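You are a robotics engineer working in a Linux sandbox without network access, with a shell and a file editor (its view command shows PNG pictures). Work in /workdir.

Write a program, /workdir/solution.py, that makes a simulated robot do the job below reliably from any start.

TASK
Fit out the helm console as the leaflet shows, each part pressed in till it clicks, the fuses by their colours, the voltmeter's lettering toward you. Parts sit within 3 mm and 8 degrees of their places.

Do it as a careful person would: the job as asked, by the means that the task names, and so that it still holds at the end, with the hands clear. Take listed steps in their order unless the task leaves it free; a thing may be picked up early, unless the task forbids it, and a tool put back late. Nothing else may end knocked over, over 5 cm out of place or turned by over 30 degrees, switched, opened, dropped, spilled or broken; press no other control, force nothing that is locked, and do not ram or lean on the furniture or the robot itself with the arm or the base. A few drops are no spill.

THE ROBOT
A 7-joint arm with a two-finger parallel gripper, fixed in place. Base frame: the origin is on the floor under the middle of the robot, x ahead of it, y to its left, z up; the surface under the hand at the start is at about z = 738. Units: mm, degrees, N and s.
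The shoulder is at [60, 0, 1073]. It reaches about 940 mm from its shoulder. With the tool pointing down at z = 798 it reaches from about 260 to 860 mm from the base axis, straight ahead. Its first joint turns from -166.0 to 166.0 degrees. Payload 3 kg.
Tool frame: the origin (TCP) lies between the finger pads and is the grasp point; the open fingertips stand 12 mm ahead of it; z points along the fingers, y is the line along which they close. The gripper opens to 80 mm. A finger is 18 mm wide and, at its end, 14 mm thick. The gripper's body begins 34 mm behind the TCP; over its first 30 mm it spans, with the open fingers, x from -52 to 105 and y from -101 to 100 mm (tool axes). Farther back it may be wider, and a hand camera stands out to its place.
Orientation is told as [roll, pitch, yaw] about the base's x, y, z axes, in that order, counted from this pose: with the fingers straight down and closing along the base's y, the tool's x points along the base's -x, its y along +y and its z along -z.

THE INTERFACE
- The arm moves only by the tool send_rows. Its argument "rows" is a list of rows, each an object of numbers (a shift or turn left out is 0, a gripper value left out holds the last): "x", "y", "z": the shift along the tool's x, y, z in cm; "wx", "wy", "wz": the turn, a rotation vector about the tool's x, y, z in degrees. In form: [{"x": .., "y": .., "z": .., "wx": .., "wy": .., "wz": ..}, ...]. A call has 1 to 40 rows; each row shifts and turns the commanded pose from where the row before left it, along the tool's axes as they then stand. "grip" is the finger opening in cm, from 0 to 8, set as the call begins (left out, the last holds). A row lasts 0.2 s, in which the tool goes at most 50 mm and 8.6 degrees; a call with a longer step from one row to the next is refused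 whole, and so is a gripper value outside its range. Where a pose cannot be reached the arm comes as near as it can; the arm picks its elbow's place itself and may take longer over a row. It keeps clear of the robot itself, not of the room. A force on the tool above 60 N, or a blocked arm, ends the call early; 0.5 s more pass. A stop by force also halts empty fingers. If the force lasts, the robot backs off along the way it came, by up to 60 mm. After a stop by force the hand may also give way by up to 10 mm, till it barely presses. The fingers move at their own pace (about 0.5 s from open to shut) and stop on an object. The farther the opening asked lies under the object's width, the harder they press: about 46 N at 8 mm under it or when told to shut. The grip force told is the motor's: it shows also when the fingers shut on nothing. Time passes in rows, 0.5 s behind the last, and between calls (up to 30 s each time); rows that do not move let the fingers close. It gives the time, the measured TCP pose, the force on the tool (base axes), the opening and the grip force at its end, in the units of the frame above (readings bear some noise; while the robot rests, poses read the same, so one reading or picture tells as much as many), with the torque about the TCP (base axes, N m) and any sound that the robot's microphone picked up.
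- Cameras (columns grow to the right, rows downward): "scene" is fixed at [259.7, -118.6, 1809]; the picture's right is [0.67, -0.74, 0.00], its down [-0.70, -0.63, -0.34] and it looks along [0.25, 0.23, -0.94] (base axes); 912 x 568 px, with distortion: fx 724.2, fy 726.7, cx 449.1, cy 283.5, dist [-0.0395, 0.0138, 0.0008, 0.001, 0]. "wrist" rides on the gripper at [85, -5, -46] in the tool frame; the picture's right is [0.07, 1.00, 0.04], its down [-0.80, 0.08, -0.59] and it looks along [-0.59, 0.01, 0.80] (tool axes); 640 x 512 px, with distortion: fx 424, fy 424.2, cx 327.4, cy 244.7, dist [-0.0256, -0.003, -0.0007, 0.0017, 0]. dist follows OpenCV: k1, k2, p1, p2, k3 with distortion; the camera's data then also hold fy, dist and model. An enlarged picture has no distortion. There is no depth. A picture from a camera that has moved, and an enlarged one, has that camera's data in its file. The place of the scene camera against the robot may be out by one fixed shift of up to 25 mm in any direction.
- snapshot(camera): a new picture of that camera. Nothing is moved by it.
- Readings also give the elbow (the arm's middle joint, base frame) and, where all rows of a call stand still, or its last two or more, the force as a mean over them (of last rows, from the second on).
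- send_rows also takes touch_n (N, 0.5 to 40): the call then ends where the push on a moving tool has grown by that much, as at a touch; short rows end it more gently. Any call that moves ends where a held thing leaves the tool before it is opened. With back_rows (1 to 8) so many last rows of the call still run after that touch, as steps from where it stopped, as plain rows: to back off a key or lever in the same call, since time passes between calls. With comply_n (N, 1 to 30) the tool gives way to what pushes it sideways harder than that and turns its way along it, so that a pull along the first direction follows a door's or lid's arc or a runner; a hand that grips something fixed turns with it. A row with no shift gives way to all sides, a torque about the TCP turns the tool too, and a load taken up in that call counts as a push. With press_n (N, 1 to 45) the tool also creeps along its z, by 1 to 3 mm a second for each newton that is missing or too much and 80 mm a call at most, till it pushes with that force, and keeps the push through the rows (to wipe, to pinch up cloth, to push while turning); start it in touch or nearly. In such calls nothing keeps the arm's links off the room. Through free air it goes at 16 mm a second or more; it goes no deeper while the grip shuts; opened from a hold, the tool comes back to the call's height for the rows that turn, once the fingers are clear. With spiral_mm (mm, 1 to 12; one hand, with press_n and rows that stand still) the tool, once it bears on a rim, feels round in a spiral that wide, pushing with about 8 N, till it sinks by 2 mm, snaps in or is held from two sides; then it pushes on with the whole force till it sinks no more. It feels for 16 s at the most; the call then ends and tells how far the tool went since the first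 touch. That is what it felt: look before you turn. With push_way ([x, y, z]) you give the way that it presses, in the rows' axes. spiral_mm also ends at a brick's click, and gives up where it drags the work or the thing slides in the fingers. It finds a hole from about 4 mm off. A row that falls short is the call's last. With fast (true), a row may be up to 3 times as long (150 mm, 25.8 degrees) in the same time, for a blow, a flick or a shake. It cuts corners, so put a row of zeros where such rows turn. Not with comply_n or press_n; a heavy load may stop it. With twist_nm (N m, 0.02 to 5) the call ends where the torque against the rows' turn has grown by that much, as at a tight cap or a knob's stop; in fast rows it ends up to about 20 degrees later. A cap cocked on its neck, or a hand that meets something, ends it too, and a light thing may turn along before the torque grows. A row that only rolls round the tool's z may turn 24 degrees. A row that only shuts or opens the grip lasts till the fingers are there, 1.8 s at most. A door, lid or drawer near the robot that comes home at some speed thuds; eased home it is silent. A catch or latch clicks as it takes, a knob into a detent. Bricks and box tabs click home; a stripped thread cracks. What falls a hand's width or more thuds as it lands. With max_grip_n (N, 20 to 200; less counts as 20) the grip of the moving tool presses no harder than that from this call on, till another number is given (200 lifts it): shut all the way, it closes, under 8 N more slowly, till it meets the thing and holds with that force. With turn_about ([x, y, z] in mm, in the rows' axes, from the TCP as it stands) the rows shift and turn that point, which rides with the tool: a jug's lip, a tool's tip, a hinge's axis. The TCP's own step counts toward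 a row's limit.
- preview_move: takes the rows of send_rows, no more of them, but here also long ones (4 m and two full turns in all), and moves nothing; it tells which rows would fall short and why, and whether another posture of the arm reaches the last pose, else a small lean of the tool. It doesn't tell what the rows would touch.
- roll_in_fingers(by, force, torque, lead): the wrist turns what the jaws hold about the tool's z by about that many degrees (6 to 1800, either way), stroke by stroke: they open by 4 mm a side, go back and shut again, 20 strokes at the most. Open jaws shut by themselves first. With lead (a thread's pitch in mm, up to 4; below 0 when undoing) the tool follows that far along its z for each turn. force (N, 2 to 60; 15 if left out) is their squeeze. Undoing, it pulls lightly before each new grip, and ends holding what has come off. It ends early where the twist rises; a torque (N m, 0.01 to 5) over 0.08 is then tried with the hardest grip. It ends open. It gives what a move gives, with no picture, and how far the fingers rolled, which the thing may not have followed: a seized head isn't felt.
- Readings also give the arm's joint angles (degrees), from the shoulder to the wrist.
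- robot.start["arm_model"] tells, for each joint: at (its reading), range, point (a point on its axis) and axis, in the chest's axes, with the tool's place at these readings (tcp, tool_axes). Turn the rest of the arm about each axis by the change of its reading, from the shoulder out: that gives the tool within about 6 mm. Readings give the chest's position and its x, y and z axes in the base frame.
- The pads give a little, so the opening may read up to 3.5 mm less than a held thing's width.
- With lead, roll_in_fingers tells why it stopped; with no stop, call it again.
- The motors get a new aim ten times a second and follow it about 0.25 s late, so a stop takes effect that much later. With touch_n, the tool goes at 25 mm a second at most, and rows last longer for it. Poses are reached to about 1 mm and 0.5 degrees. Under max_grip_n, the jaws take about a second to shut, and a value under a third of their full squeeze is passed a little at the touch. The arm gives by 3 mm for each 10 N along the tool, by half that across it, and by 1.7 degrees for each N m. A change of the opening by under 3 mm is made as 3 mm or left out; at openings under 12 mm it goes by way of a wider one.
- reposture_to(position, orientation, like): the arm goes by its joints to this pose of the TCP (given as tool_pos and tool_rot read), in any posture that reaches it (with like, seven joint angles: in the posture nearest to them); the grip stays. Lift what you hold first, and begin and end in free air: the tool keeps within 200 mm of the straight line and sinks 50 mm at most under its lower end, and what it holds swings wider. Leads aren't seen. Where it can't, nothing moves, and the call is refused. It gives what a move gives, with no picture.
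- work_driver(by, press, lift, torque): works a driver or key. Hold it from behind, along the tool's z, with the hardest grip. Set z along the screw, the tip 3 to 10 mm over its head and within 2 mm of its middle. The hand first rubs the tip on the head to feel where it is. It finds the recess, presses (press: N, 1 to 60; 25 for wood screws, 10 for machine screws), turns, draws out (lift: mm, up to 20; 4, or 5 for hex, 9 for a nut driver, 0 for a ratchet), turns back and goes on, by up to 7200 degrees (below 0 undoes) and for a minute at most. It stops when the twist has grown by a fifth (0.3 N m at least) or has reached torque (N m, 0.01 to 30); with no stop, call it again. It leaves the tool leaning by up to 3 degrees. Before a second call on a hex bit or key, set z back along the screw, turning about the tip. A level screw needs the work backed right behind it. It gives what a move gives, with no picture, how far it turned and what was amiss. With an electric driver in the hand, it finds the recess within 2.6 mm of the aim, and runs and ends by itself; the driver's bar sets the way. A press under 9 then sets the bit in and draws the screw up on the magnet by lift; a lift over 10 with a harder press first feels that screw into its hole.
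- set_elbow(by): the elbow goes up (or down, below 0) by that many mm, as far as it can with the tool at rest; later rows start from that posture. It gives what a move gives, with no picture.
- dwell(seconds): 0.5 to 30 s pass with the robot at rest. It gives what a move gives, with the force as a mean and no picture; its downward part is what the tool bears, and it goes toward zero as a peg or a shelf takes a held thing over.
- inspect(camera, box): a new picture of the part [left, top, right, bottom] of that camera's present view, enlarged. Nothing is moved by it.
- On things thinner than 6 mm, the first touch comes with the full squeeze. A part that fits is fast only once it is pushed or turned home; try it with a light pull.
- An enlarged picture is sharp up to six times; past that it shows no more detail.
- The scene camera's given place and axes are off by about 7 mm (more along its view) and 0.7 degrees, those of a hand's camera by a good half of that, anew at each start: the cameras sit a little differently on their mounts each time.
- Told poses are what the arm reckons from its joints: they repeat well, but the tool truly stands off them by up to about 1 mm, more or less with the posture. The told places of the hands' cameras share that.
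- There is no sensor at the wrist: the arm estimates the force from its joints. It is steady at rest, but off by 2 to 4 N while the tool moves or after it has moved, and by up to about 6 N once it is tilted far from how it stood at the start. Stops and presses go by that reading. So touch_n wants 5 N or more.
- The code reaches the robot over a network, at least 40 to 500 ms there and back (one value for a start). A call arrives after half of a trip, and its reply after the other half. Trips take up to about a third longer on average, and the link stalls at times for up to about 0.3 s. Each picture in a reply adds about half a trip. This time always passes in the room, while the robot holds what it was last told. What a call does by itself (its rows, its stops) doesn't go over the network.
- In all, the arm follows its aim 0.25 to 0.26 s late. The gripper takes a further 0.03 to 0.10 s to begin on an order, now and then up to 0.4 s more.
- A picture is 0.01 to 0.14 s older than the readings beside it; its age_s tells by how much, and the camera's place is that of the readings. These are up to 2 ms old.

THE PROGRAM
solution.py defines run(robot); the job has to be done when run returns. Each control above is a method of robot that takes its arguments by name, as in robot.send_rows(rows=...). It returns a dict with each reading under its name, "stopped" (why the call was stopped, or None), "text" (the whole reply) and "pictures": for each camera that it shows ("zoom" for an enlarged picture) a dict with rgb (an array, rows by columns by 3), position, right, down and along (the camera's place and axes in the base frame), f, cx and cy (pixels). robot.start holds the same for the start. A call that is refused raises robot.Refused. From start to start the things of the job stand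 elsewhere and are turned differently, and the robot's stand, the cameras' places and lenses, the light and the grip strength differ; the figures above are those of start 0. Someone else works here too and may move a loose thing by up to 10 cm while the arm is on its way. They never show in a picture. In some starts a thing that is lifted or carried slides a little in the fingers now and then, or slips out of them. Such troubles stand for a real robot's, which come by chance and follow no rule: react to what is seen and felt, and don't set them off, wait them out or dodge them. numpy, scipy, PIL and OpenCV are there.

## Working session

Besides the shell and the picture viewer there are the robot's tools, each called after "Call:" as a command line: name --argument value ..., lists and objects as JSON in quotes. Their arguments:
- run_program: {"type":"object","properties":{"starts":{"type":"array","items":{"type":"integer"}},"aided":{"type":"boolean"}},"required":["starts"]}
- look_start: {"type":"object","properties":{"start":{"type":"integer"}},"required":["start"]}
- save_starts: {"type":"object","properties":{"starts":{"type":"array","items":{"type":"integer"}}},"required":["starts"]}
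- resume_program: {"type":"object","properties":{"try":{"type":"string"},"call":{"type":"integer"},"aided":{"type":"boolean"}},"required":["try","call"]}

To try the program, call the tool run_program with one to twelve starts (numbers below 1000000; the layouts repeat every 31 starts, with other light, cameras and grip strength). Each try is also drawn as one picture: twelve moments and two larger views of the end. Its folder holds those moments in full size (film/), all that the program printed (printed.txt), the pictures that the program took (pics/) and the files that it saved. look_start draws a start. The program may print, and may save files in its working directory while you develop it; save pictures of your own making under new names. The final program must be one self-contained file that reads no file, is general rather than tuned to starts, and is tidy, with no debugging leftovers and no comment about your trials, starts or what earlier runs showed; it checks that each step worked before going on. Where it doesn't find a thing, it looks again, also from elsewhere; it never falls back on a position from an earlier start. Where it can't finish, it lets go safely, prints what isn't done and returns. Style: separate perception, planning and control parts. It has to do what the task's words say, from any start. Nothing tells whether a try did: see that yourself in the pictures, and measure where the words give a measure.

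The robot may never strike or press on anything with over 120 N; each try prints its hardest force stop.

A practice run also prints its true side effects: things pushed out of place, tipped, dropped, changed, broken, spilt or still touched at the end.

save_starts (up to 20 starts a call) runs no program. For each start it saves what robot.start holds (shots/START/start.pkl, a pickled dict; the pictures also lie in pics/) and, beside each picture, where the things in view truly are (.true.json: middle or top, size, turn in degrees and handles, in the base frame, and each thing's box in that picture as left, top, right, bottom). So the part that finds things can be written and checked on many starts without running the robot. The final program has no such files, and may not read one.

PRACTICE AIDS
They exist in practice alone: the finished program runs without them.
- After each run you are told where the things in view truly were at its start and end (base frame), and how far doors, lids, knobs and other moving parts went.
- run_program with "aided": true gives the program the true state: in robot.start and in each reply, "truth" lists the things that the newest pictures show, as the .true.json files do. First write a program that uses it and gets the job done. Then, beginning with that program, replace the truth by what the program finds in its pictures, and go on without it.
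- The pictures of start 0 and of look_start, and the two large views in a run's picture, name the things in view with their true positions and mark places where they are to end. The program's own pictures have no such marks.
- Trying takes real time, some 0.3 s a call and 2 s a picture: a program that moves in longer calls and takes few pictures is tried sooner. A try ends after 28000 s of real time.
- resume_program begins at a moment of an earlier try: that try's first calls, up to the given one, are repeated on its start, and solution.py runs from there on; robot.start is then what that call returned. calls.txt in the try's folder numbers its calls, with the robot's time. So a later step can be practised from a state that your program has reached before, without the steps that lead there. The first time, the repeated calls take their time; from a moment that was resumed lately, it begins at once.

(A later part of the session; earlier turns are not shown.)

```bash
cd /workdir; cat src/h_job.py
```

```text
from g_arm import *  # BUILD-DROP
from f_grasps import *  # BUILD-DROP


# ======================================================================================
# Control: looking over the bench
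# ======================================================================================

# Eye and target in the console's frame, and the camera's spin
HIGH_VIEWS = [((0, -40, 400), (0, 0, 0), 0), ((-40, -40, 330), (0, 0, 0), -80),
              ((-70, -70, 190), (-20, 0, 0), -35), ((70, -70, 190), (20, 0, 0), 35),
              ((40, -40, 330), (0, 0, 0), 80)]
LOW_VIEWS = [((130, 0, 80), (-30, 0, 0), 90), ((0, -150, 80), (0, 10, 0), 0),
             ((-130, 0, 80), (30, 0, 0), -90)]
ROOM_VIEWS = [((-60, -120, 420), (-420, 0, -40), 0), ((0, -120, 400), (0, 260, 20), 0),
              ((60, -120, 420), (380, 0, -40), 0)]


class Scout:
    """Carries the camera about, to measure the console and the room and to find the parts."""

    def __init__(self, arm):
        self.arm, self.bench, self.first_guess = arm, None, None

    def motion(self):
        return Motion(self.arm.model, Obstacles.of(self.bench) if self.bench else self.first_guess)

    def travel(self, posture):
        """Goes to a posture by a clear route."""
        route = self.motion().route(self.arm.joints, posture, self.arm.gap, self.arm.load())
        try:
            if route is None:
                raise NoWay('no clear way was found')
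            for stop in route:
                self.arm.swing(stop)
        except NoWay:
            self.arm.model.barred.append(posture)
            raise

    def look(self, eye, target, spin=0.0):
        """A picture of a target from as near a wanted place as the arm gets, or None."""
        postures = self.motion().viewpoints(self.arm.camera, target, np.linalg.norm(eye - target),
                                            eye - target, spin)
        for posture in itertools.islice(postures, 6):
            with contextlib.suppress(NoWay):
                self.travel(posture)
                return self.arm.look()
        return None

    def stand_back(self, bearing):
        """Holds the hand high and near the robot, with the camera facing a bearing."""
        tool = (shift(self.arm.model.shoulder[:2], ROUGH_TABLE_Z + 430) @ turn(Z, bearing)
                @ shift(400, 0, 0) @ turn(Y, 12) @ TOOL_DOWN)
        for posture in self.arm.model.postures(tool)[:1]:
            with contextlib.suppress(NoWay):
                self.arm.swing(posture)

    def sightings(self):
        """The console's rough pose and scale, as seen from one bearing after another."""
        scene, shoulder = View(self.arm.robot.start['pictures']['scene']), self.arm.model.shoulder
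        aim = heading(scene.on_level(scene.centre, ROUGH_TABLE_Z) - shoulder)
        self.stand_back(heading(self.arm.pose[:3, 3] - shoulder))
        for side in (0, 15, -15, 30, -30, 45):
            self.stand_back(aim + side)
            if found := find_console(self.arm.look(), ROUGH_TABLE_Z):
                yield found

    def measure_bench(self):
        """Finds the console, calibrates the camera on it and measures the room."""
        def pictures(wanted):
            views = [self.look(apply(console, eye), apply(console, target), spin)
                     for eye, target, spin in wanted]
            return [view for view in views if view]

        for console, scale in self.sightings():
            self.first_guess = Obstacles(console[2, 3] - PANEL[2], [
                box_around(CONSOLE.points * scale, console),
                box_around(block(700, 300, -PANEL[2], 220, (0, 340)), console)])
            if len(views := pictures(HIGH_VIEWS)) < 3:
                continue
            console, scale, mount, agreement = calibrate(
                views, console, scale, (24, 20, 16, 12, 10, 8, 6, 4, 3, 2, 1, 1))
            if agreement > 0.62:
                self.arm.mount = mount
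                console, scale, self.arm.mount, _ = calibrate(
                    views + pictures(LOW_VIEWS), console, scale, (4, 3, 2, 2, 1.5, 1, 1))
                self.bench = Bench(console, scale, views + pictures(ROOM_VIEWS))
                return
        raise Setback('the console was not found')

    def scan(self, point, height=300, aside=(0, 0)):
        """Looks down on a point of the table and takes note of what lies there."""
        target = np.array([*point[:2], self.bench.table_z])
        view = self.look(target + self.bench.table[:3, :3] @ (*aside, height), target)
        if view:
            self.bench.update(view, self.arm.look)

    def survey(self, height=400, aside=(0, 0)):
        """The scans that cover the table patch by patch."""
        room, spacing = self.bench.room, 0.7 * height
        low, high = room.low + spacing / 2, room.high - (spacing / 2, 270)
        xs, ys = (np.linspace(a, b, round((b - a) / spacing) + 1) for a, b in zip(low, high))
        return [(apply(self.bench.table, (x, y, 0)), height, aside)
                for column, x in enumerate(xs) for y in ys[::-1 if column % 2 else 1]]

    def search(self, seat):
        """Seeks a missing part: all over the table, among the doubtful things, then closer."""
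        def second_looks():
            for thing in list(self.bench.loose):
                if thing.score < SURE or thing.kind is seat.kind or not thing.kind.holds:
                    thing.score = thing.sight = 0.0
                    yield thing.middle, 240

        scans = itertools.chain(self.survey(400, (-60, 60)), second_looks(),
                                self.survey(280, (60, 0)))
        self.bench.sought = seat
        while self.bench.is_short_of(seat) and (scan := next(scans, None)):
            self.scan(*scan)
        self.bench.sought = None

    def find_stray(self, seat):
        """Seeks a missing part on the console."""
        first = self.bench.first_view
        view = self.look(first.eye, first.on_level(first.centre, self.bench.console[2, 3]))
        return view and self.bench.stray(view, seat)


# ======================================================================================
# Control: taking, carrying and pressing in one part
# ======================================================================================

class Fitter:
    """Carries out the planner's moves, checking each step by eye and by feel."""

    TAPS = 14

    def __init__(self, arm, scout):
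        self.arm, self.scout, self.bench = arm, scout, scout.bench
        self.down = None        # gravity in tool axes when the held part was last seen

    def back_out(self):
        self.arm.move(shift(PICK_HOVER * way_out(self.arm.aim)) @ self.arm.aim, 5)

    def let_go(self, opening):
        """Releases the held part, backs out and makes sure that it has stayed behind."""
        arm, held = self.arm, self.arm.held
        arm.release(opening)
        self.back_out()
        arm.grip(0, held.kind.squeeze)
        if arm.gap > 1:
            arm.hold(held)
            raise Setback('the part has clung to the fingers')

    def hover_over(self, thing, posture, opening):
        """Brings the hand over a part and makes sure that the part is still there."""
        arm, bench = self.arm, self.bench
        arm.grip(opening)
        self.scout.travel(posture)
        bench.update(arm.look(), arm.look)
        if thing not in bench.loose or not bench.confirm(thing, arm.look):
            raise Setback('the part is not as it was seen')

    def reach(self, tool):
        """Feels its way in to a tool pose at a part."""
        if self.arm.move(shift(25 * way_out(tool)) @ tool, 5, touch_n=8):
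            self.arm.move(tool, 3, touch_n=7)
        if apart(self.arm.pose, tool)[0] > 2.5:
            self.back_out()
            raise Setback('the fingers met something')

    def check_close_by(self, thing, seat):
        """Makes sure that the part between the open fingers is still there and suits its seat."""
        seen = thing.middle
        sight_line = unit(seen - (self.arm.pose @ self.arm.camera)[:3, 3])
        if not (self.bench.confirm(thing, self.arm.look) and seat.takes(thing)
                and np.linalg.norm(np.cross(thing.middle - seen, sight_line)) < 3):
            self.back_out()
            raise Setback('from close by, the part is not as it was seen')

    def draw(self, way):
        """Sets the fingertips down on the part that lies under them, and draws it along a way."""
        arm = self.arm
        missed = arm.rise(-20, 1.5, touch_n=6)
        if missed or apply(arm.pose, finger_points(0))[:, 2].min() < self.bench.table_z + 2:
            self.back_out()
            raise Setback('the fingertips missed the part')
        bend = 7 * arm.model.give(arm.joints, Z)
        arm.move(nudged(arm.aim, -bend), 1)
        arm.move(shift(way) @ arm.aim, 5, touch_n=20)
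        arm.move(nudged(arm.aim, 2 * bend), 2)

    def drag(self, thing, drag):
        arm, bench, seen = self.arm, self.bench, thing.middle
        self.hover_over(thing, drag.posture, 0)
        tool = shift(thing.middle - seen) @ drag.tool
        if drag.rakes:
            self.reach(tool)
            slack = 5 * unit(drag.way)
            arm.move(shift(drag.way + slack) @ tool, 5, touch_n=15)
            arm.move(shift(-slack) @ arm.aim, 5)
        else:
            self.reach(shift(0, 0, 12) @ tool)
            self.draw(drag.way)
        drawn = difference(tool, arm.pose)[:3]
        self.back_out()
        bench.loose.remove(thing)
        self.scout.scan(thing.middle + drawn)
        if any(other.kind is thing.kind and np.linalg.norm(other.middle - thing.middle) < 12
               for other in bench.loose):
            raise Setback('the part did not come along')

    def take(self, planner, carry):
        arm, thing, grasp = self.arm, planner.thing, carry.grasp
        self.hover_over(thing, carry.pick.posture, carry.pick.opening)
        stop = planner.renewed().on_table(thing.pose, grasp, margin=0.7)
        if not stop:
            raise Setback('there is no room for the hand')
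        arm.grip(stop.opening)
        tool, pose = thing.pose @ grasp.tool, thing.pose
        self.reach(shift(0, 0, 3 * grasp.on_table) @ tool)
        self.check_close_by(thing, planner.seat)
        if grasp.on_table:
            arm.rise(-10, 1, touch_n=6)
            pose = shift(0, 0, arm.pose[2, 3] - tool[2, 3]) @ pose
        arm.grip(0, thing.kind.squeeze)
        if not (-8 if thing.kind.soft else -4) < arm.gap - grasp.width < 1.5 or arm.gap < 0.7:
            arm.release(stop.opening)
            self.back_out()
            raise Setback('the grasp missed')
        error = difference(np.eye(4), inverse(arm.pose) @ pose @ grasp.tool) * (1, 0, 1, 0, 1, 0)
        self.bench.loose.remove(thing)
        arm.hold(Thing(thing.kind, thing.shape, twist(error) @ inverse(grasp.tool), thing.colour))
        self.down = None
        self.check_hold()
        arm.rise(10, 5)
        arm.move(shift(PICK_HOVER * way_out(tool)) @ tool, 5)

    def pluck(self, thing, pickup):
        """Lifts a stray part off the console, by feel."""
        arm = self.arm
        arm.grip(pickup.pick.opening)
        self.scout.travel(pickup.pick.posture)
        if arm.move(shift(0, 0, 30) @ pickup.tool, 5, touch_n=8):
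            arm.move(shift(0, 0, -8) @ pickup.tool, 1.5, touch_n=6)
        arm.grip(0, thing.kind.squeeze)
        if arm.gap < 0.7 or not arm.rise(PICK_HOVER, 3, touch_n=12):
            arm.release(pickup.pick.opening)
            self.back_out()
            raise Setback('the stray part did not come')
        arm.hold(replace(thing, pose=inverse(pickup.grasp.tool)))

    def feel_hold(self):
        if not self.arm.holds():
            raise Setback('the part slipped out of the fingers')

    def check_hold(self):
        """Looks how the part lies in the fingers now; tells whether that could be seen."""
        arm, held, down = self.arm, self.arm.held, -self.arm.pose[2, :3]
        self.feel_hold()
        view = arm.look(apply(arm.pose, held.middle), held.shape.radius + 5, past_load=False)
        view.blockers += self.bench.blockers()
        shape = squeezed(held, arm.gap) if held.kind.soft else held.shape
        downs = () if self.down is None else np.linspace(self.down, down, 3)
        pose, agreement = fit_in_hand(view, shape, arm.pose @ held.pose, arm.pose, downs)
        self.down = down
        if agreement > 0.5:
            held.pose = inverse(arm.pose) @ pose
        return agreement > 0.5

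    def set_down(self, stop):
        arm, bench, held = self.arm, self.bench, self.arm.held
        self.scout.travel(stop.posture)
        if self.check_hold():
            bench.update(arm.look(), arm.look)
        tool, obstacles = stop.pose @ inverse(held.pose), Obstacles.of(bench)
        if obstacles.gap(apply(tool, finger_points(round(stop.opening)))) < 0:
            raise Setback('something lies where the part was to be set down')
        if arm.move(shift(0, 0, 10) @ tool, 5, touch_n=8):
            arm.move(shift(0, 0, -6) @ tool, 1.5, touch_n=6)
        self.feel_hold()
        self.let_go(stop.opening)

    def sight_console(self):
        """The shift from the console as it is known to the console as the camera sees it from
        here, which cancels the arm's error."""
        view, bench = self.arm.look(), self.bench
        view.blockers += [(thing.shape, thing.pose) for thing in bench.fitted]
        pose, agreement = fit_pose(view, bench.shape, bench.console, (1, 1, 0.7, 0.1, 0.1, 0.2),
                                   (2.5, 1.5, 1, 0.7), count=1500, pivot=self.arm.pose[:3, 3])
        return pose @ inverse(bench.console) if agreement > 0.4 else np.eye(4)

    def line_up(self, planner, grasp):
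        """Brings the held part over its seat; gives the stop there and the tool's pose at home."""
        held = self.arm.held
        for _ in range(4):
            if np.any(np.greater(apart(held.pose, inverse(grasp.tool)), (2.5, 4))):
                grasp = replace(grasp, tool=inverse(held.pose))
            if not (stop := planner.at_seat(grasp)):
                break
            self.scout.travel(stop.posture)
            correction, before = self.sight_console(), held.pose
            self.check_hold()
            if np.all(np.less(apart(held.pose, before), (2.5, 4))):
                return stop, correction @ stop.pose @ inverse(held.pose)
        raise Setback('the part has slid too far in the fingers')

    def tap(self, home, proud):
        """Lowers the held part onto its seat; gives how far over home it comes to bear."""
        arm, kind, clicks = self.arm, self.arm.held.kind, self.arm.clicks
        rim = home[2, 3] + kind.entry
        if arm.move(shift(0, 0, kind.entry + 8) @ home, 5, touch_n=9):
            arm.move(shift(0, 0, proud - 1) @ home, 1.5, touch_n=7)
        if arm.clicks == clicks:
            arm.push(14, rim - kind.lead - 1)
        if arm.clicks == clicks and kind.bladed and rim - kind.lead < arm.pose[2, 3] < rim - 0.5:
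            arm.push(46, rim - kind.lead - 0.5)
        self.feel_hold()
        return 0 if arm.clicks > clicks else arm.pose[2, 3] - home[2, 3]

    def feel_in(self, planner, grasp):
        """Taps with the held part along a widening spiral till it sinks below its seat's rim.

        Gives the stop there and the tool's pose at home.
        """
        kind, missed = planner.kind, []
        spots = [apply(turn(Z, 137.5 * k), kind.play * np.sqrt(k) * X) for k in range(self.TAPS)]
        for _ in range(self.TAPS):
            (stop, home), spot = self.line_up(planner, grasp), spots.pop(0)
            height = self.tap(shift(spot) @ home, stop.proud)
            missed = sorted(missed + [(height, spot)], key=lambda tap: tap[0])
            rim = min(missed[-2][0] + 0.3, kind.entry + 1) if len(missed) > 2 else kind.entry
            if height < rim - kind.lead:
                return stop, home
            if missed[0][0] < rim - kind.lead:      # the rim lies higher than it seemed at first
                spots.insert(0, missed.pop(0)[1])
            self.arm.rise(max(PLACE_HOVER - 12 - height, 5), 10)
        raise Setback('the part does not enter its seat')

    def insert(self, planner, grasp):
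        """Sets the held part into its seat, and presses it as far home as the grasp allows."""
        arm, seat, held, clicks = self.arm, planner.seat, self.arm.held, self.arm.clicks
        stop, home = self.feel_in(planner, grasp)
        force = 17 if held.kind.soft else 46        # more would make it slide in the fingers
        if arm.clicks == clicks:
            arm.push(force, home[2, 3] + (stop.proud + 0.4 if stop.proud else -2.5))
        self.let_go(stop.opening)
        seat.part = replace(held, pose=self.bench.console @ shift(seat.place))
        seat.done = arm.clicks > clicks

    def press(self, seat, pinch):
        """Presses a part home from straight above: pinched by its sides, which keeps it upright,
        or with the shut fingertips."""
        arm = self.arm
        stop = PartPlanner(arm.model, self.bench, seat.part, seat).to_press(arm.joints, pinch)
        if not stop:
            raise Setback('there is no room to press')
        arm.grip(stop.opening)
        self.scout.travel(stop.posture)
        home, clicks = self.sight_console() @ stop.pose, arm.clicks
        arm.move(shift(0, 0, seat.kind.entry + (-1 if pinch else 4)) @ home, 4, touch_n=8)
        if pinch:
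            arm.grip(0, 20)
            arm.grip(0)
        is_there = not pinch or arm.gap > stop.opening / 3
        if is_there:
            arm.move(shift(0, 0, -2) @ home, 1.5, touch_n=7)
            if arm.clicks == clicks:
                arm.push(40 if seat.done else 52, home[2, 3] - 3)
        proud = arm.pose[2, 3] - home[2, 3]
        arm.release(stop.opening)
        self.back_out()
        if arm.clicks > clicks or (not pinch and abs(proud) < 1):
            seat.done = True
        elif not is_there if pinch else proud < -2.5:
            seat.part, seat.done = None, False
            raise Setback('the part is not in its seat')

    def finish(self, seat):
        """Presses a part till it has clicked. A bladed part may sit proud or askew even then, and
        is set flush with the fingertips."""
        for _ in range(2):
            if not seat.done:
                self.press(seat, not seat.kind.stands)
        if seat.kind.bladed or not seat.done:
            self.press(seat, False)
        if not seat.done:
            seat.part = None
            raise Setback('it did not click')


# ======================================================================================
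# Control: the job
# ======================================================================================

class Job:
    """Fills the seats in the leaflet's order, looking again and trying anew after a setback."""

    ATTEMPTS = 16

    def __init__(self, robot):
        self.arm, self.mishaps = Arm(robot), (Setback, robot.Refused)
        self.scout = Scout(self.arm)
        self.scout.measure_bench()
        self.bench, self.fitter = self.scout.bench, Fitter(self.arm, self.scout)
        self.scans = self.scout.survey()        # the looks at the table that are due
        self.shunned = []                       # tool poses in which something has failed
        self.planned = None                     # the last move, and its planner

    def work(self):
        for step in self.bench.steps:
            for seat in step:
                self.fill(seat)
            if not all(seat.done for seat in step):
                return

    def fill(self, seat):
        for _ in range(self.ATTEMPTS):
            try:
                if seat.done or not self.attempt(seat):
                    return
            except self.mishaps as mishap:
                print(f'{seat}: {mishap}')

    def attempt(self, seat):
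        """Makes one move towards filling a seat; tells whether there may be more to make."""
        self.free_hand()
        while self.scans:
            self.scout.scan(*self.scans.pop())
        if not seat.part:
            self.planned = self.plan(seat)
            if not self.planned:
                return False
            self.carry_out(*self.planned)
        if seat.part:
            self.fitter.finish(seat)
        return True

    def plan(self, seat):
        """The next move for a seat, with its planner; or None."""
        self.scout.search(seat)
        if self.bench.is_short_of(seat) and (stray := self.scout.find_stray(seat)):
            planner = PartPlanner(self.arm.model, self.bench, stray, seat, self.shunned)
            if pickup := planner.off_console():
                return pickup, planner
        return next_move(self.arm.model, self.bench, seat, self.shunned)

    def carry_out(self, move, planner):
        fitter, thing = self.fitter, planner.thing
        try:
            if isinstance(move, Drag):
                fitter.drag(thing, move)
            elif not isinstance(move, Carry):
                fitter.pluck(thing, move)
            elif move.to_seat:
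                fitter.take(planner, move)
                fitter.insert(planner, move.grasp)
            else:
                fitter.take(planner, move)
                fitter.set_down(move.place)
                planner.seat.regrasps += 1
                if thing.kind.lettered:
                    self.scans.append((move.place.pose[:3, 3],))
                else:
                    self.bench.lay(thing, move.place.pose)
        except self.mishaps:
            if self.arm.holds():
                self.shunned.append(move.place.pose @ move.grasp.tool)
            elif planner.seat.takes(thing):
                self.shunned.append(move.tool)
                self.scans.append((thing.middle,))
                self.bench.loose = [other for other in self.bench.loose if other is not thing]
            raise

    def free_hand(self):
        """Puts a part that is still held down on the table, or notes where it was lost."""
        arm = self.arm
        if arm.holds():
            pickup, planner = self.planned
            stop = planner.renewed().put_aside(pickup.grasp) or pickup.pick
            self.scans.append((stop.pose[:3, 3],))
            self.fitter.set_down(stop)
        elif arm.held:
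            arm.held = None
            self.scans.append((arm.pose[:3, 3],))
            arm.rise(40)

    def leave(self):
        """Lets go of all, and takes the hand clear."""
        arm, middle = self.arm, self.bench.console[:3, 3]
        with contextlib.suppress(*self.mishaps):
            self.free_hand()
        with contextlib.suppress(*self.mishaps):
            if arm.holds():
                arm.rise(self.bench.table_z - arm.pose[2, 3], 5, touch_n=6)
                self.fitter.let_go(arm.gap + 10)
            self.scout.look(middle + 330 * Z, middle)

    def report(self):
        left = [str(seat) for seat in self.bench.seats if not seat.done]
        print('Not fitted: ' + ', '.join(left) if left else 'All parts are pressed home.')


def run(robot):
    try:
        job = Job(robot)
    except (Setback, robot.Refused) as mishap:
        print(f'Nothing is fitted: {mishap}')
        return
    try:
        job.work()
    finally:
        job.leave()
        job.report()
```

```bash
cd /workdir; cat src/f_grasps.py
```

```text
from e_planning import *  # BUILD-DROP


# ======================================================================================
# Planning: grasps, and carrying a part to its seat or to a better place
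# ======================================================================================

LEANS = (0, 10, 20, 28, 34, 40, 45, 49, 52, 55, 58)
PICK_HOVER, PLACE_HOVER = 65, 60
CLEARING = 250      # how far a neighbour is taken away from a part that it hems in


@dataclass(eq=False)
class Grasp:
    tool: np.ndarray        # the tool's pose in the part's frame
    width: float
    cost: float
    on_table: bool          # the part is so thin that the fingertips have to feel for the table


@dataclass(eq=False)
class Stop:
    """One end of a carry: the part's pose there, and the posture from which the hand goes in."""
    pose: np.ndarray
    posture: np.ndarray
    opening: float
    cost: float
    proud: float = 0.0      # how far above that pose the hand has to let go


@dataclass(eq=False)
class Pickup:
    grasp: Grasp
    pick: Stop

    @property
    def tool(self):
        return self.pick.pose @ self.grasp.tool


@dataclass(eq=False)
class Carry(Pickup):
    place: Stop
    to_seat: bool
    cost: float             # of this carry and of all that is left to do with the part


@dataclass(eq=False)
class Drag:
    """Drawing a part over the table with the shut fingertips."""
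    tool: np.ndarray
    posture: np.ndarray
    way: np.ndarray
    rakes: bool             # the fingertips stand behind the part, not on it
    cost: float = 30.0


def way_out(tool):
    """The direction from which the hand comes to a part: between the vertical and its own axis."""
    return unit(Z - tool[:3, 2])


def lean_of(tool):
    return angle_between(tool[:3, 2], -Z)


def lean_cost(lean):
    return abs(lean) / 50 + (lean / 55) ** 2


def held_face(kind, axis, solid):
    """The points of what the fingers hold, its width, and how low and high they may reach."""
    shape = kind.shape
    if solid is None:
        foot = shape.points[shape.points[:, 2] < shape.low[2] + 0.1]
        return foot * (1, 1, 0) + shape.middle * Z, np.ptp(shape.points[:, 2]), -np.inf, np.inf
    face = shape.solids[solid]
    width, level = np.ptp(face[:, axis]), face[:, 2].mean()
    wider = [s[:, 2] for s in shape.solids if np.ptp(s[:, axis]) > width + 2]
    return (face, width, max((z.max() + 1 for z in wider if z.mean() < level), default=-np.inf),
            min((z.min() - 1 for z in wider if z.mean() > level), default=np.inf))


def grasps(kind, up, height, to_fit):
    """The ways to take a part whose origin lies at a height above its support, best first.

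    up: the vertical in the part's frame; to_fit: whether its lower end has to stay free.
    """
    if to_fit and kind.lettered and up[2] < 0.9:
        return []
    thin = np.ptp(kind.shape.points @ up) < 8
    spins = range(0, 180, 15) if not kind.spins and abs(up[2]) > 0.9 else [0]
    found = []
    for rank, (axis, solid) in enumerate(kind.holds):
        face, width, floor, ceiling = held_face(kind, axis, solid)
        if abs(up[axis]) > 0.2 or (to_fit and solid is None):
            continue
        floor = max(floor, kind.finger_floor) if to_fit else floor
        middle, closing = (face.min(0) + face.max(0)) / 2, np.eye(3)[axis]
        pads = np.array([(x, 0, z) for x in (-9, 9) for z in (-12, FINGERTIP)])
        for side, lean in itertools.product((1, -1), {*LEANS, *np.negative(LEANS)}):
            along = apply(turn(closing, lean), unit(closing * up[axis] - up))
            axes = np.column_stack([np.cross(side * closing, along), side * closing, along])
            lowest = min(np.min(finger_points(round(width) + 8) @ axes.T @ up) - (0 if thin else 2),
                         np.min(HAND_POINTS @ axes.T @ up) - (1.1 if thin else 3.5))
            levels = pads @ axes[2]
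            limits = [(up, -height - lowest), (Z, floor - levels.min()),
                      (-Z, levels.max() - ceiling)]
            for aside in (0, -6, 6) if abs(lean) <= 20 and not to_fit else (0,):
                place = middle - 3 * along + aside * axes[:, 0]
                for normal, least in limits * 3:
                    slide = normal - closing * normal[axis]
                    place = place + slide * max(0, least - normal @ place) / max(slide @ slide, 0.1)
                outline = cv2.convexHull(((face - place) @ axes[:, ::2]).astype(np.float32))
                area = cv2.intersectConvexConvex(outline, PAD.astype(np.float32))[0]
                share = area / min(cv2.contourArea(outline), 200)
                if share > 0.17 and all(normal @ place > least - 0.1 for normal, least in limits):
                    cost = (lean_cost(lean) + 1.4 * max(0, np.log(0.8 / share)) + 0.1 * rank
                            + abs(aside) / 8 + (solid is None) * (2 if thin else 0.5))
                    found += [Grasp(turn(Z, spin) @ pose_of(axes, place), width, cost, thin)
                              for spin in spins]
    return sorted(found, key=lambda grasp: grasp.cost)


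class PartPlanner:
    """Plans the next move of one part: to its seat if it can be, else to a better place.

    shunned: tool poses in which taking or fitting a part has failed.
    """

    REGRASP_COST = 1.5

    def __init__(self, model, bench, thing, seat, shunned=()):
        self.bench, self.thing, self.seat, self.kind = bench, thing, seat, thing.kind
        self.obstacles = Obstacles.of(bench, thing)
        self.motion = Motion(model, self.obstacles)
        self.shunned, self.seated = shunned, {}

    def renewed(self):
        """The same planner, for the bench as it is known now."""
        return PartPlanner(self.motion.model, self.bench, self.thing, self.seat, self.shunned)

    def plan(self):
        """The cheapest carry, or a drag if the part can hardly be taken where it lies; or None."""
        direct = self.straight_to_seat()
        carry = self.to_better_place(direct.cost if direct else np.inf) or direct
        if carry and (carry.pick.cost < 6 or self._failures() % 3 == 2):
            return carry
        return self.drag() or carry

    def _failures(self):
        """How often something has failed at the part's present place."""
        return sum(np.linalg.norm(tool[:3, 3] - self.thing.middle) < self.kind.shape.radius + 25
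                   for tool in self.shunned)

    def _distrust(self, tool):
        return 3 * sum(np.all(np.less(apart(tool, other), (15, 20))) for other in self.shunned)

    def _impatience(self, pose):
        """The growing cost of laying the part down yet again, no more upright than it is."""
        return self.seat.regrasps ** 2 * (pose[2, 2] < self.thing.pose[2, 2] + 0.3)

    def _grasps(self, to_fit):
        pose, holder = self.thing.pose, self.thing.holder
        support = holder.points[:, 2].max() if holder else self.bench.table_z
        return grasps(self.kind, pose[2, :3], pose[2, 3] - support, to_fit)

    def on_table(self, pose, grasp, margin=2.0):
        """The stop for taking the part from a pose on the table, or leaving it there; or None."""
        tool = pose @ grasp.tool
        hover = PICK_HOVER * way_out(tool)
        for spare, least in ((12, max(5, margin)), (7, margin)):
            gap = self.obstacles.swept_gap(tool, grasp.width + spare, hover, least)
            if gap >= least:
                found = self.motion.posture(tool, hover)
                return found and Stop(pose, found[0], grasp.width + spare,
                                      found[1] + max(0, 10 - gap) / 4 + self._distrust(tool))
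        return None

    def at_seat(self, grasp):
        """The stop for fitting the part in a grasp, or None."""
        if grasp not in self.seated:
            place = self.bench.console @ shift(self.seat.place)
            stops = [self._seat_stop(place @ twin @ self._tipped(grasp), grasp)
                     for twin in self.kind.twins() if lean_of(grasp.tool) < 65]
            self.seated[grasp] = min(filter(None, stops), key=lambda stop: stop.cost, default=None)
        return self.seated[grasp]

    def _tipped(self, grasp):
        """A flat part goes into its slot a little tipped, which lifts the hand off the console."""
        if not grasp.on_table:
            return np.eye(4)
        foot = shift(0, 0, -self.kind.entry)
        return foot @ turn(np.cross(Z, grasp.tool[:3, 2]), 6) @ inverse(foot)

    def _seat_stop(self, pose, grasp):
        kind, opening, graze = self.kind, grasp.width + 6, 1.8 * grasp.on_table
        for proud in np.linspace(0, min(0.6 * kind.entry, kind.entry - kind.lead - 1), 9):
            tool = shift(0, 0, proud) @ pose @ grasp.tool
            if all(self.obstacles.hand_gap(shift(0, 0, up) @ tool, opening, graze) > margin
                   for up, margin in ((0, 1), (12, 2))):
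                found = self.motion.posture(tool, (PLACE_HOVER - proud) * Z)
                seen_end_on = grasp.on_table and lean_of(grasp.tool) > 48
                cost = (lean_cost(lean_of(tool)) + self._distrust(tool) + 4 * seen_end_on
                        + (0.5 if kind.stands else 3) * (proud > 0) + 2 * proud / kind.entry)
                return found and Stop(pose, found[0], opening, found[1] + cost, proud)
        return None

    def to_press(self, joints, pinch):
        """The stop, with the tool's pose, for pressing the part home in its seat; or None."""
        (_, half_width, height), stops = self.kind.shape.high, []
        opening, level = (2 * half_width + 22, 0.35 * height) if pinch else (0, height)
        for yaw in range(0, 360, 180 if pinch else 90):
            tool = self.thing.pose @ shift(0, 0, level + FINGERTIP) @ turn(Z, yaw) @ TOOL_DOWN
            if self.obstacles.hand_gap(tool, opening) > 2 and (
                    found := self.motion.posture(tool, PLACE_HOVER * Z)):
                cost = found[1] + np.abs(found[0] - joints).max() / 200
                stops.append(Stop(tool, found[0], opening, cost))
        return min(stops, key=lambda stop: stop.cost, default=None)

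    def straight_to_seat(self):
        best, limit = None, np.inf
        for grasp in self._grasps(to_fit=True):
            pick = grasp.cost < limit and self.on_table(self.thing.pose, grasp)
            place = pick and grasp.cost + pick.cost < limit and self.at_seat(grasp)
            if place and grasp.cost + pick.cost + place.cost < limit:
                best = Carry(grasp, pick, place, True, grasp.cost + pick.cost + place.cost)
                limit = best.cost - 0.25
        return best

    def _layings(self, grasp, lyings):
        """The ways to lay the part on an open table from a grasp: (cost, pose, ways on).

        Where the hand meets the table first, the part has to sink the last few millimetres alone.
        """
        for (rest, ways_on), twin in itertools.product(lyings, (0, 180)[:self.kind.spins or 2]):
            for sink in (0, 3, 6, 10):
                pose = shift(0, 0, sink) @ rest @ turn(Z, twin)
                tool = pose @ grasp.tool
                if abs(tool[2, 1]) < 0.2 and Obstacles(0, []).hand_gap(tool, grasp.width + 8) > 0:
                    cost = grasp.cost + lean_cost(lean_of(tool)) + self.REGRASP_COST + ways_on[0][0]
                    yield cost + 3 * np.sqrt(sink), pose, [
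                        (toll, replace(g, tool=turn(Z, twin) @ g.tool)) for toll, g in ways_on]
                    break

    def _lyings(self):
        """The ways in which the part may be left lying, each with its cheapest ways on from
        there: (cost, grasp) to fit it, or to turn it more nearly upright."""
        lyings = []
        for rest in sorted(self.kind.rests[not self.kind.stands:], key=lambda r: -r[2, 2]):
            fitting = filter(self.at_seat, grasps(self.kind, rest[2, :3], rest[2, 3], True))
            ways_on = [(g.cost + self.at_seat(g).cost, g) for g in itertools.islice(fitting, 8)]
            better = [lying for lying in lyings if lying[0][2, 2] > rest[2, 2] + 0.3]
            if better:
                ways_on += [(cost, g) for g in grasps(self.kind, rest[2, :3], rest[2, 3], False)
                            for cost, _, _ in self._layings(g, better)]
            if ways_on:
                lyings.append((rest, sorted(ways_on, key=lambda way: way[0])[:6]))
        return lyings

    def _free_spots(self, away_from):
        """Places on the table with room around them and within easy reach: (cost, point)."""
        bench, spots, chosen = self.bench, [], []
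        ends = np.array([self.thing.middle, apply(bench.console, self.seat.place)])
        for x, y in itertools.product(*(np.arange(low + 80, high - 80, 25)
                                        for low, high in zip(bench.room.low, bench.room.high))):
            spot = apply(bench.table, (x, y, 0))
            space = self.obstacles.gap(spot[None] + 2 * Z, cap=200) - self.kind.shape.radius
            reach = np.linalg.norm((spot - self.motion.model.shoulder)[:2])
            if (space > 15 and 330 < reach < 700
                    and all(np.linalg.norm(spot - point) > CLEARING for point in away_from)):
                detour = np.linalg.norm(ends - spot, axis=1).sum() - np.linalg.norm(np.diff(ends.T))
                cost = detour / 500 + max(0, 1 - space / 80) + ((reach - 500) / 300) ** 2
                spots.append((cost, spot))
        for cost, spot in sorted(spots, key=lambda s: s[0]):
            if all(np.linalg.norm(spot - other) > 60 for _, other in chosen):
                chosen.append((cost, spot))
        return chosen

    def to_better_place(self, limit=np.inf, away_from=()):
        """A carry that leaves the part where, and lying how, it is easier to fit; or None if
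        none stays under a cost."""
        lyings, options = self._lyings() if limit > self.REGRASP_COST + 1 else [], []
        for grasp in self._grasps(to_fit=False):
            layings = [laying for laying in self._layings(grasp, lyings) if laying[0] < limit]
            if layings and (pick := self.on_table(self.thing.pose, grasp)):
                options += [(pick.cost + cost + self._impatience(pose), grasp, pick, pose, ways_on)
                            for cost, pose, ways_on in layings]
        options.sort(key=lambda option: option[0])
        spots = self._free_spots(away_from) if options else []
        trials = sorted(((option[0] + spot[0] + 0.2 * rank, option, spot)
                         for rank, option in enumerate(options) for spot in spots),
                        key=lambda trial: trial[0])
        best = None
        for count, (_, option, (spot_cost, spot)) in enumerate(trials[:200]):
            option_cost, grasp, pick, lying, ways_on = option
            for yaw in range(0, 360, 20):
                pose, cost = shift(spot) @ turn(Z, yaw) @ lying, option_cost + spot_cost
                place = cost + 0.05 * count < limit and self.on_table(pose, grasp, margin=4)
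                if place and cost + place.cost < limit:
                    onward = [toll + stop.cost for toll, next_grasp in ways_on
                              if (stop := self.on_table(pose, next_grasp, margin=4))]
                    cost += place.cost + min(onward, default=np.inf) - ways_on[0][0]
                    if cost < limit:
                        best, limit = Carry(grasp, pick, place, False, cost), cost - 0.2
        return best

    def put_aside(self, grasp):
        """The stop for leaving the part on a free spot, tilted as it was found; or None."""
        lying = shift(-self.thing.middle[:2], -self.thing.points[:, 2].min()) @ self.thing.pose
        stops = (self.on_table(shift(spot) @ turn(Z, yaw) @ lying, grasp, margin=4)
                 for _, spot in self._free_spots(()) for yaw in range(0, 360, 20))
        return min(itertools.islice(filter(None, stops), 20), key=lambda s: s.cost, default=None)

    def off_console(self):
        """A pickup from straight above, for a stray part of which only a box is known; or None."""
        pickups, thickness = [], self.thing.shape.high[2]
        heights = (2, 5, 9, 16, 24, 32)
        for yaw, height, spare in itertools.product(range(0, 360, 15), heights, (0, 12)):
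            tool = shift(0, 0, height + FINGERTIP) @ turn(Z, yaw) @ TOOL_DOWN
            width, skew = np.ptp(self.thing.shape.points @ tool[:3, 1]), abs((yaw + 45) % 90 - 45)
            snags = [self.obstacles.hand_gap(self.thing.pose @ tool, gap - 3) < 0
                     for gap in (width, thickness)]
            cost = height / 3 + skew / 15 + width / 30 - spare / 6 + snags[1] * thickness / 4
            grasp = Grasp(tool, width + spare, cost, True)
            if (grasp.width + 12 < FULL_GAP and not snags[0]
                    and (pick := self.on_table(self.thing.pose, grasp, margin=0.5))):
                pickups.append(Pickup(grasp, pick))
        return min(pickups, key=lambda p: p.grasp.cost + p.pick.cost, default=None)

    def _behind(self, tool, bearing):
        """A tool pose on top of the part, lowered behind it for raking it towards a bearing."""
        thing = self.thing
        part = Obstacles(0, [box_around(solid, thing.pose) for solid in thing.shape.solids])
        depth = min(np.ptp(thing.points[:, 2]) - 2, 300 / max(lean_of(tool), 10))
        tool, step = shift(0, 0, -depth) @ tool, shift(apply(turn(Z, bearing), -2 * X))
        while part.swept_gap(tool, 0, PICK_HOVER * way_out(tool), 4) < 4:
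            tool = step @ tool
        return tool

    def _touches(self, bearing):
        """Tool poses for raking the part towards a bearing or, if that is None, with the shut
        fingertips on top of it: (cost, pose, hover posture), best first."""
        points, touches = self.thing.points, []
        top = points[points[:, 2] > points[:, 2].max() - 1.5]
        top = np.append((top.min(0) + top.max(0))[:2] / 2, top[:, 2].max())
        leans, asides = (0, 15, -15, 30, -30, 23, -23, 45, -45, 53, -53), (0, 5, -5)
        if bearing is not None:
            top[:2], asides = self.thing.middle[:2], (0,)
        manners = itertools.product(leans, leans[:5], asides)
        for effort, pitch, roll, aside in sorted(
                (lean_cost(np.hypot(p, 1.5 * r)) + abs(a) / 8, p, r, a) for p, r, a in manners):
            if sum(touch[0] < effort + 1.5 for touch in touches) > 8:
                break
            for yaw in range(0, 360, 15):
                tool = self.bench.table @ turn(Z, yaw) @ turn(Y, pitch) @ turn(X, roll) @ TOOL_DOWN
                tips = apply(tool, rectangle(18, 28, FINGERTIP, (aside, 0)))
                tool = shift(top - tips[tips[:, 2] < tips[:, 2].min() + 1].mean(0)) @ tool
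                tool = tool if bearing is None else self._behind(tool, bearing)
                hover = PICK_HOVER * way_out(tool)
                gap = self.obstacles.swept_gap(tool, 0, hover, 2)
                if gap >= 2 and (found := self.motion.posture(tool, hover)):
                    cost = effort + found[1] + max(0, 10 - gap) / 4 + self._distrust(tool)
                    touches.append((cost, tool, found[0]))
        return sorted(touches, key=lambda touch: touch[0])

    def _slides(self, length, spacing):
        """The clear shifts of the part over the table that have some length, roomiest first."""
        points = apply(self.thing.pose, box_skin(self.kind.shape, 6))
        needed = min(self.obstacles.gap(points) - 0.3, 3)
        ways = [(self.bench.table @ turn(Z, yaw))[:3, 0] for yaw in range(0, 360, spacing)]
        ways = [way for way in ways if self.bench.room.holds(points + length * way, 15).all()]
        ways = [length * way for way in ways
                if all(self.obstacles.gap(points + k * way) > needed for k in range(length, 0, -5))]
        return sorted(ways, key=lambda way: -self.obstacles.gap(points + way, cap=200))

    def _drag(self, rakes):
        touches_for, options = functools.cache(self._touches), self._grasps(to_fit=False)[:60]
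        if not rakes and not touches_for(None):
            return None
        best, limit, least_effort = None, np.inf, 0
        for length in (30, 60, 100, 160, 240):
            for way in self._slides(length, 30 if rakes else 10):
                pose, taking = shift(way) @ self.thing.pose, np.inf
                for grasp in options:
                    if grasp.cost + 0.3 < min(taking, limit - length / 60 - least_effort):
                        stop = self.on_table(pose, grasp, margin=8)
                        taking = min(taking, grasp.cost + stop.cost) if stop else taking
                cost, bearing = length / 60 + taking, round(heading(way)) if rakes else None
                touches = touches_for(bearing) if cost + least_effort < limit else []
                for effort, tool, posture in touches:
                    if (cost + effort < limit and self.obstacles.swept_gap(tool, 0, way, 2) >= 2
                            and self.motion.follow(posture, shift(way) @ tool) is not None):
                        best, limit = Drag(tool, posture, way, rakes), cost + effort - 0.3
                        least_effort = touches[0][0]
        return best

    def drag(self):
        """A drag that brings the part to where it can be taken, or None. With each failure at
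        the part, the other manner of dragging comes first."""
        if self.thing.holder:
            return None
        rakes = self._failures() % 2 == 1
        return self._drag(rakes) or self._drag(not rakes)


def next_move(model, bench, seat, shunned):
    """The next move towards filling a seat, with its planner; or None.

    If no part for the seat can be moved, a part of the kit that lies near it is cleared away.
    """
    parts = bench.parts_for(seat)
    planners = [PartPlanner(model, bench, part, seat, shunned) for part in parts]
    moves = [(move, planner) for planner in planners if (move := planner.plan())]
    if moves:
        return min(moves, key=lambda pair: pair[0].cost)
    pairs = [(np.linalg.norm(part.middle - other.middle), part, other)
             for part, other in itertools.product(parts, bench.loose) if other not in parts]
    for distance, part, other in sorted(pairs, key=lambda pair: pair[0]):
        its_seat = next((s for s in bench.seats if s.takes(other) and not s.part), None)
        if its_seat and distance < CLEARING - 20:
            planner = PartPlanner(model, bench, other, its_seat, shunned)
            if move := planner.to_better_place(away_from=[part.middle]) or planner.drag():
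                return move, planner
    return None
```

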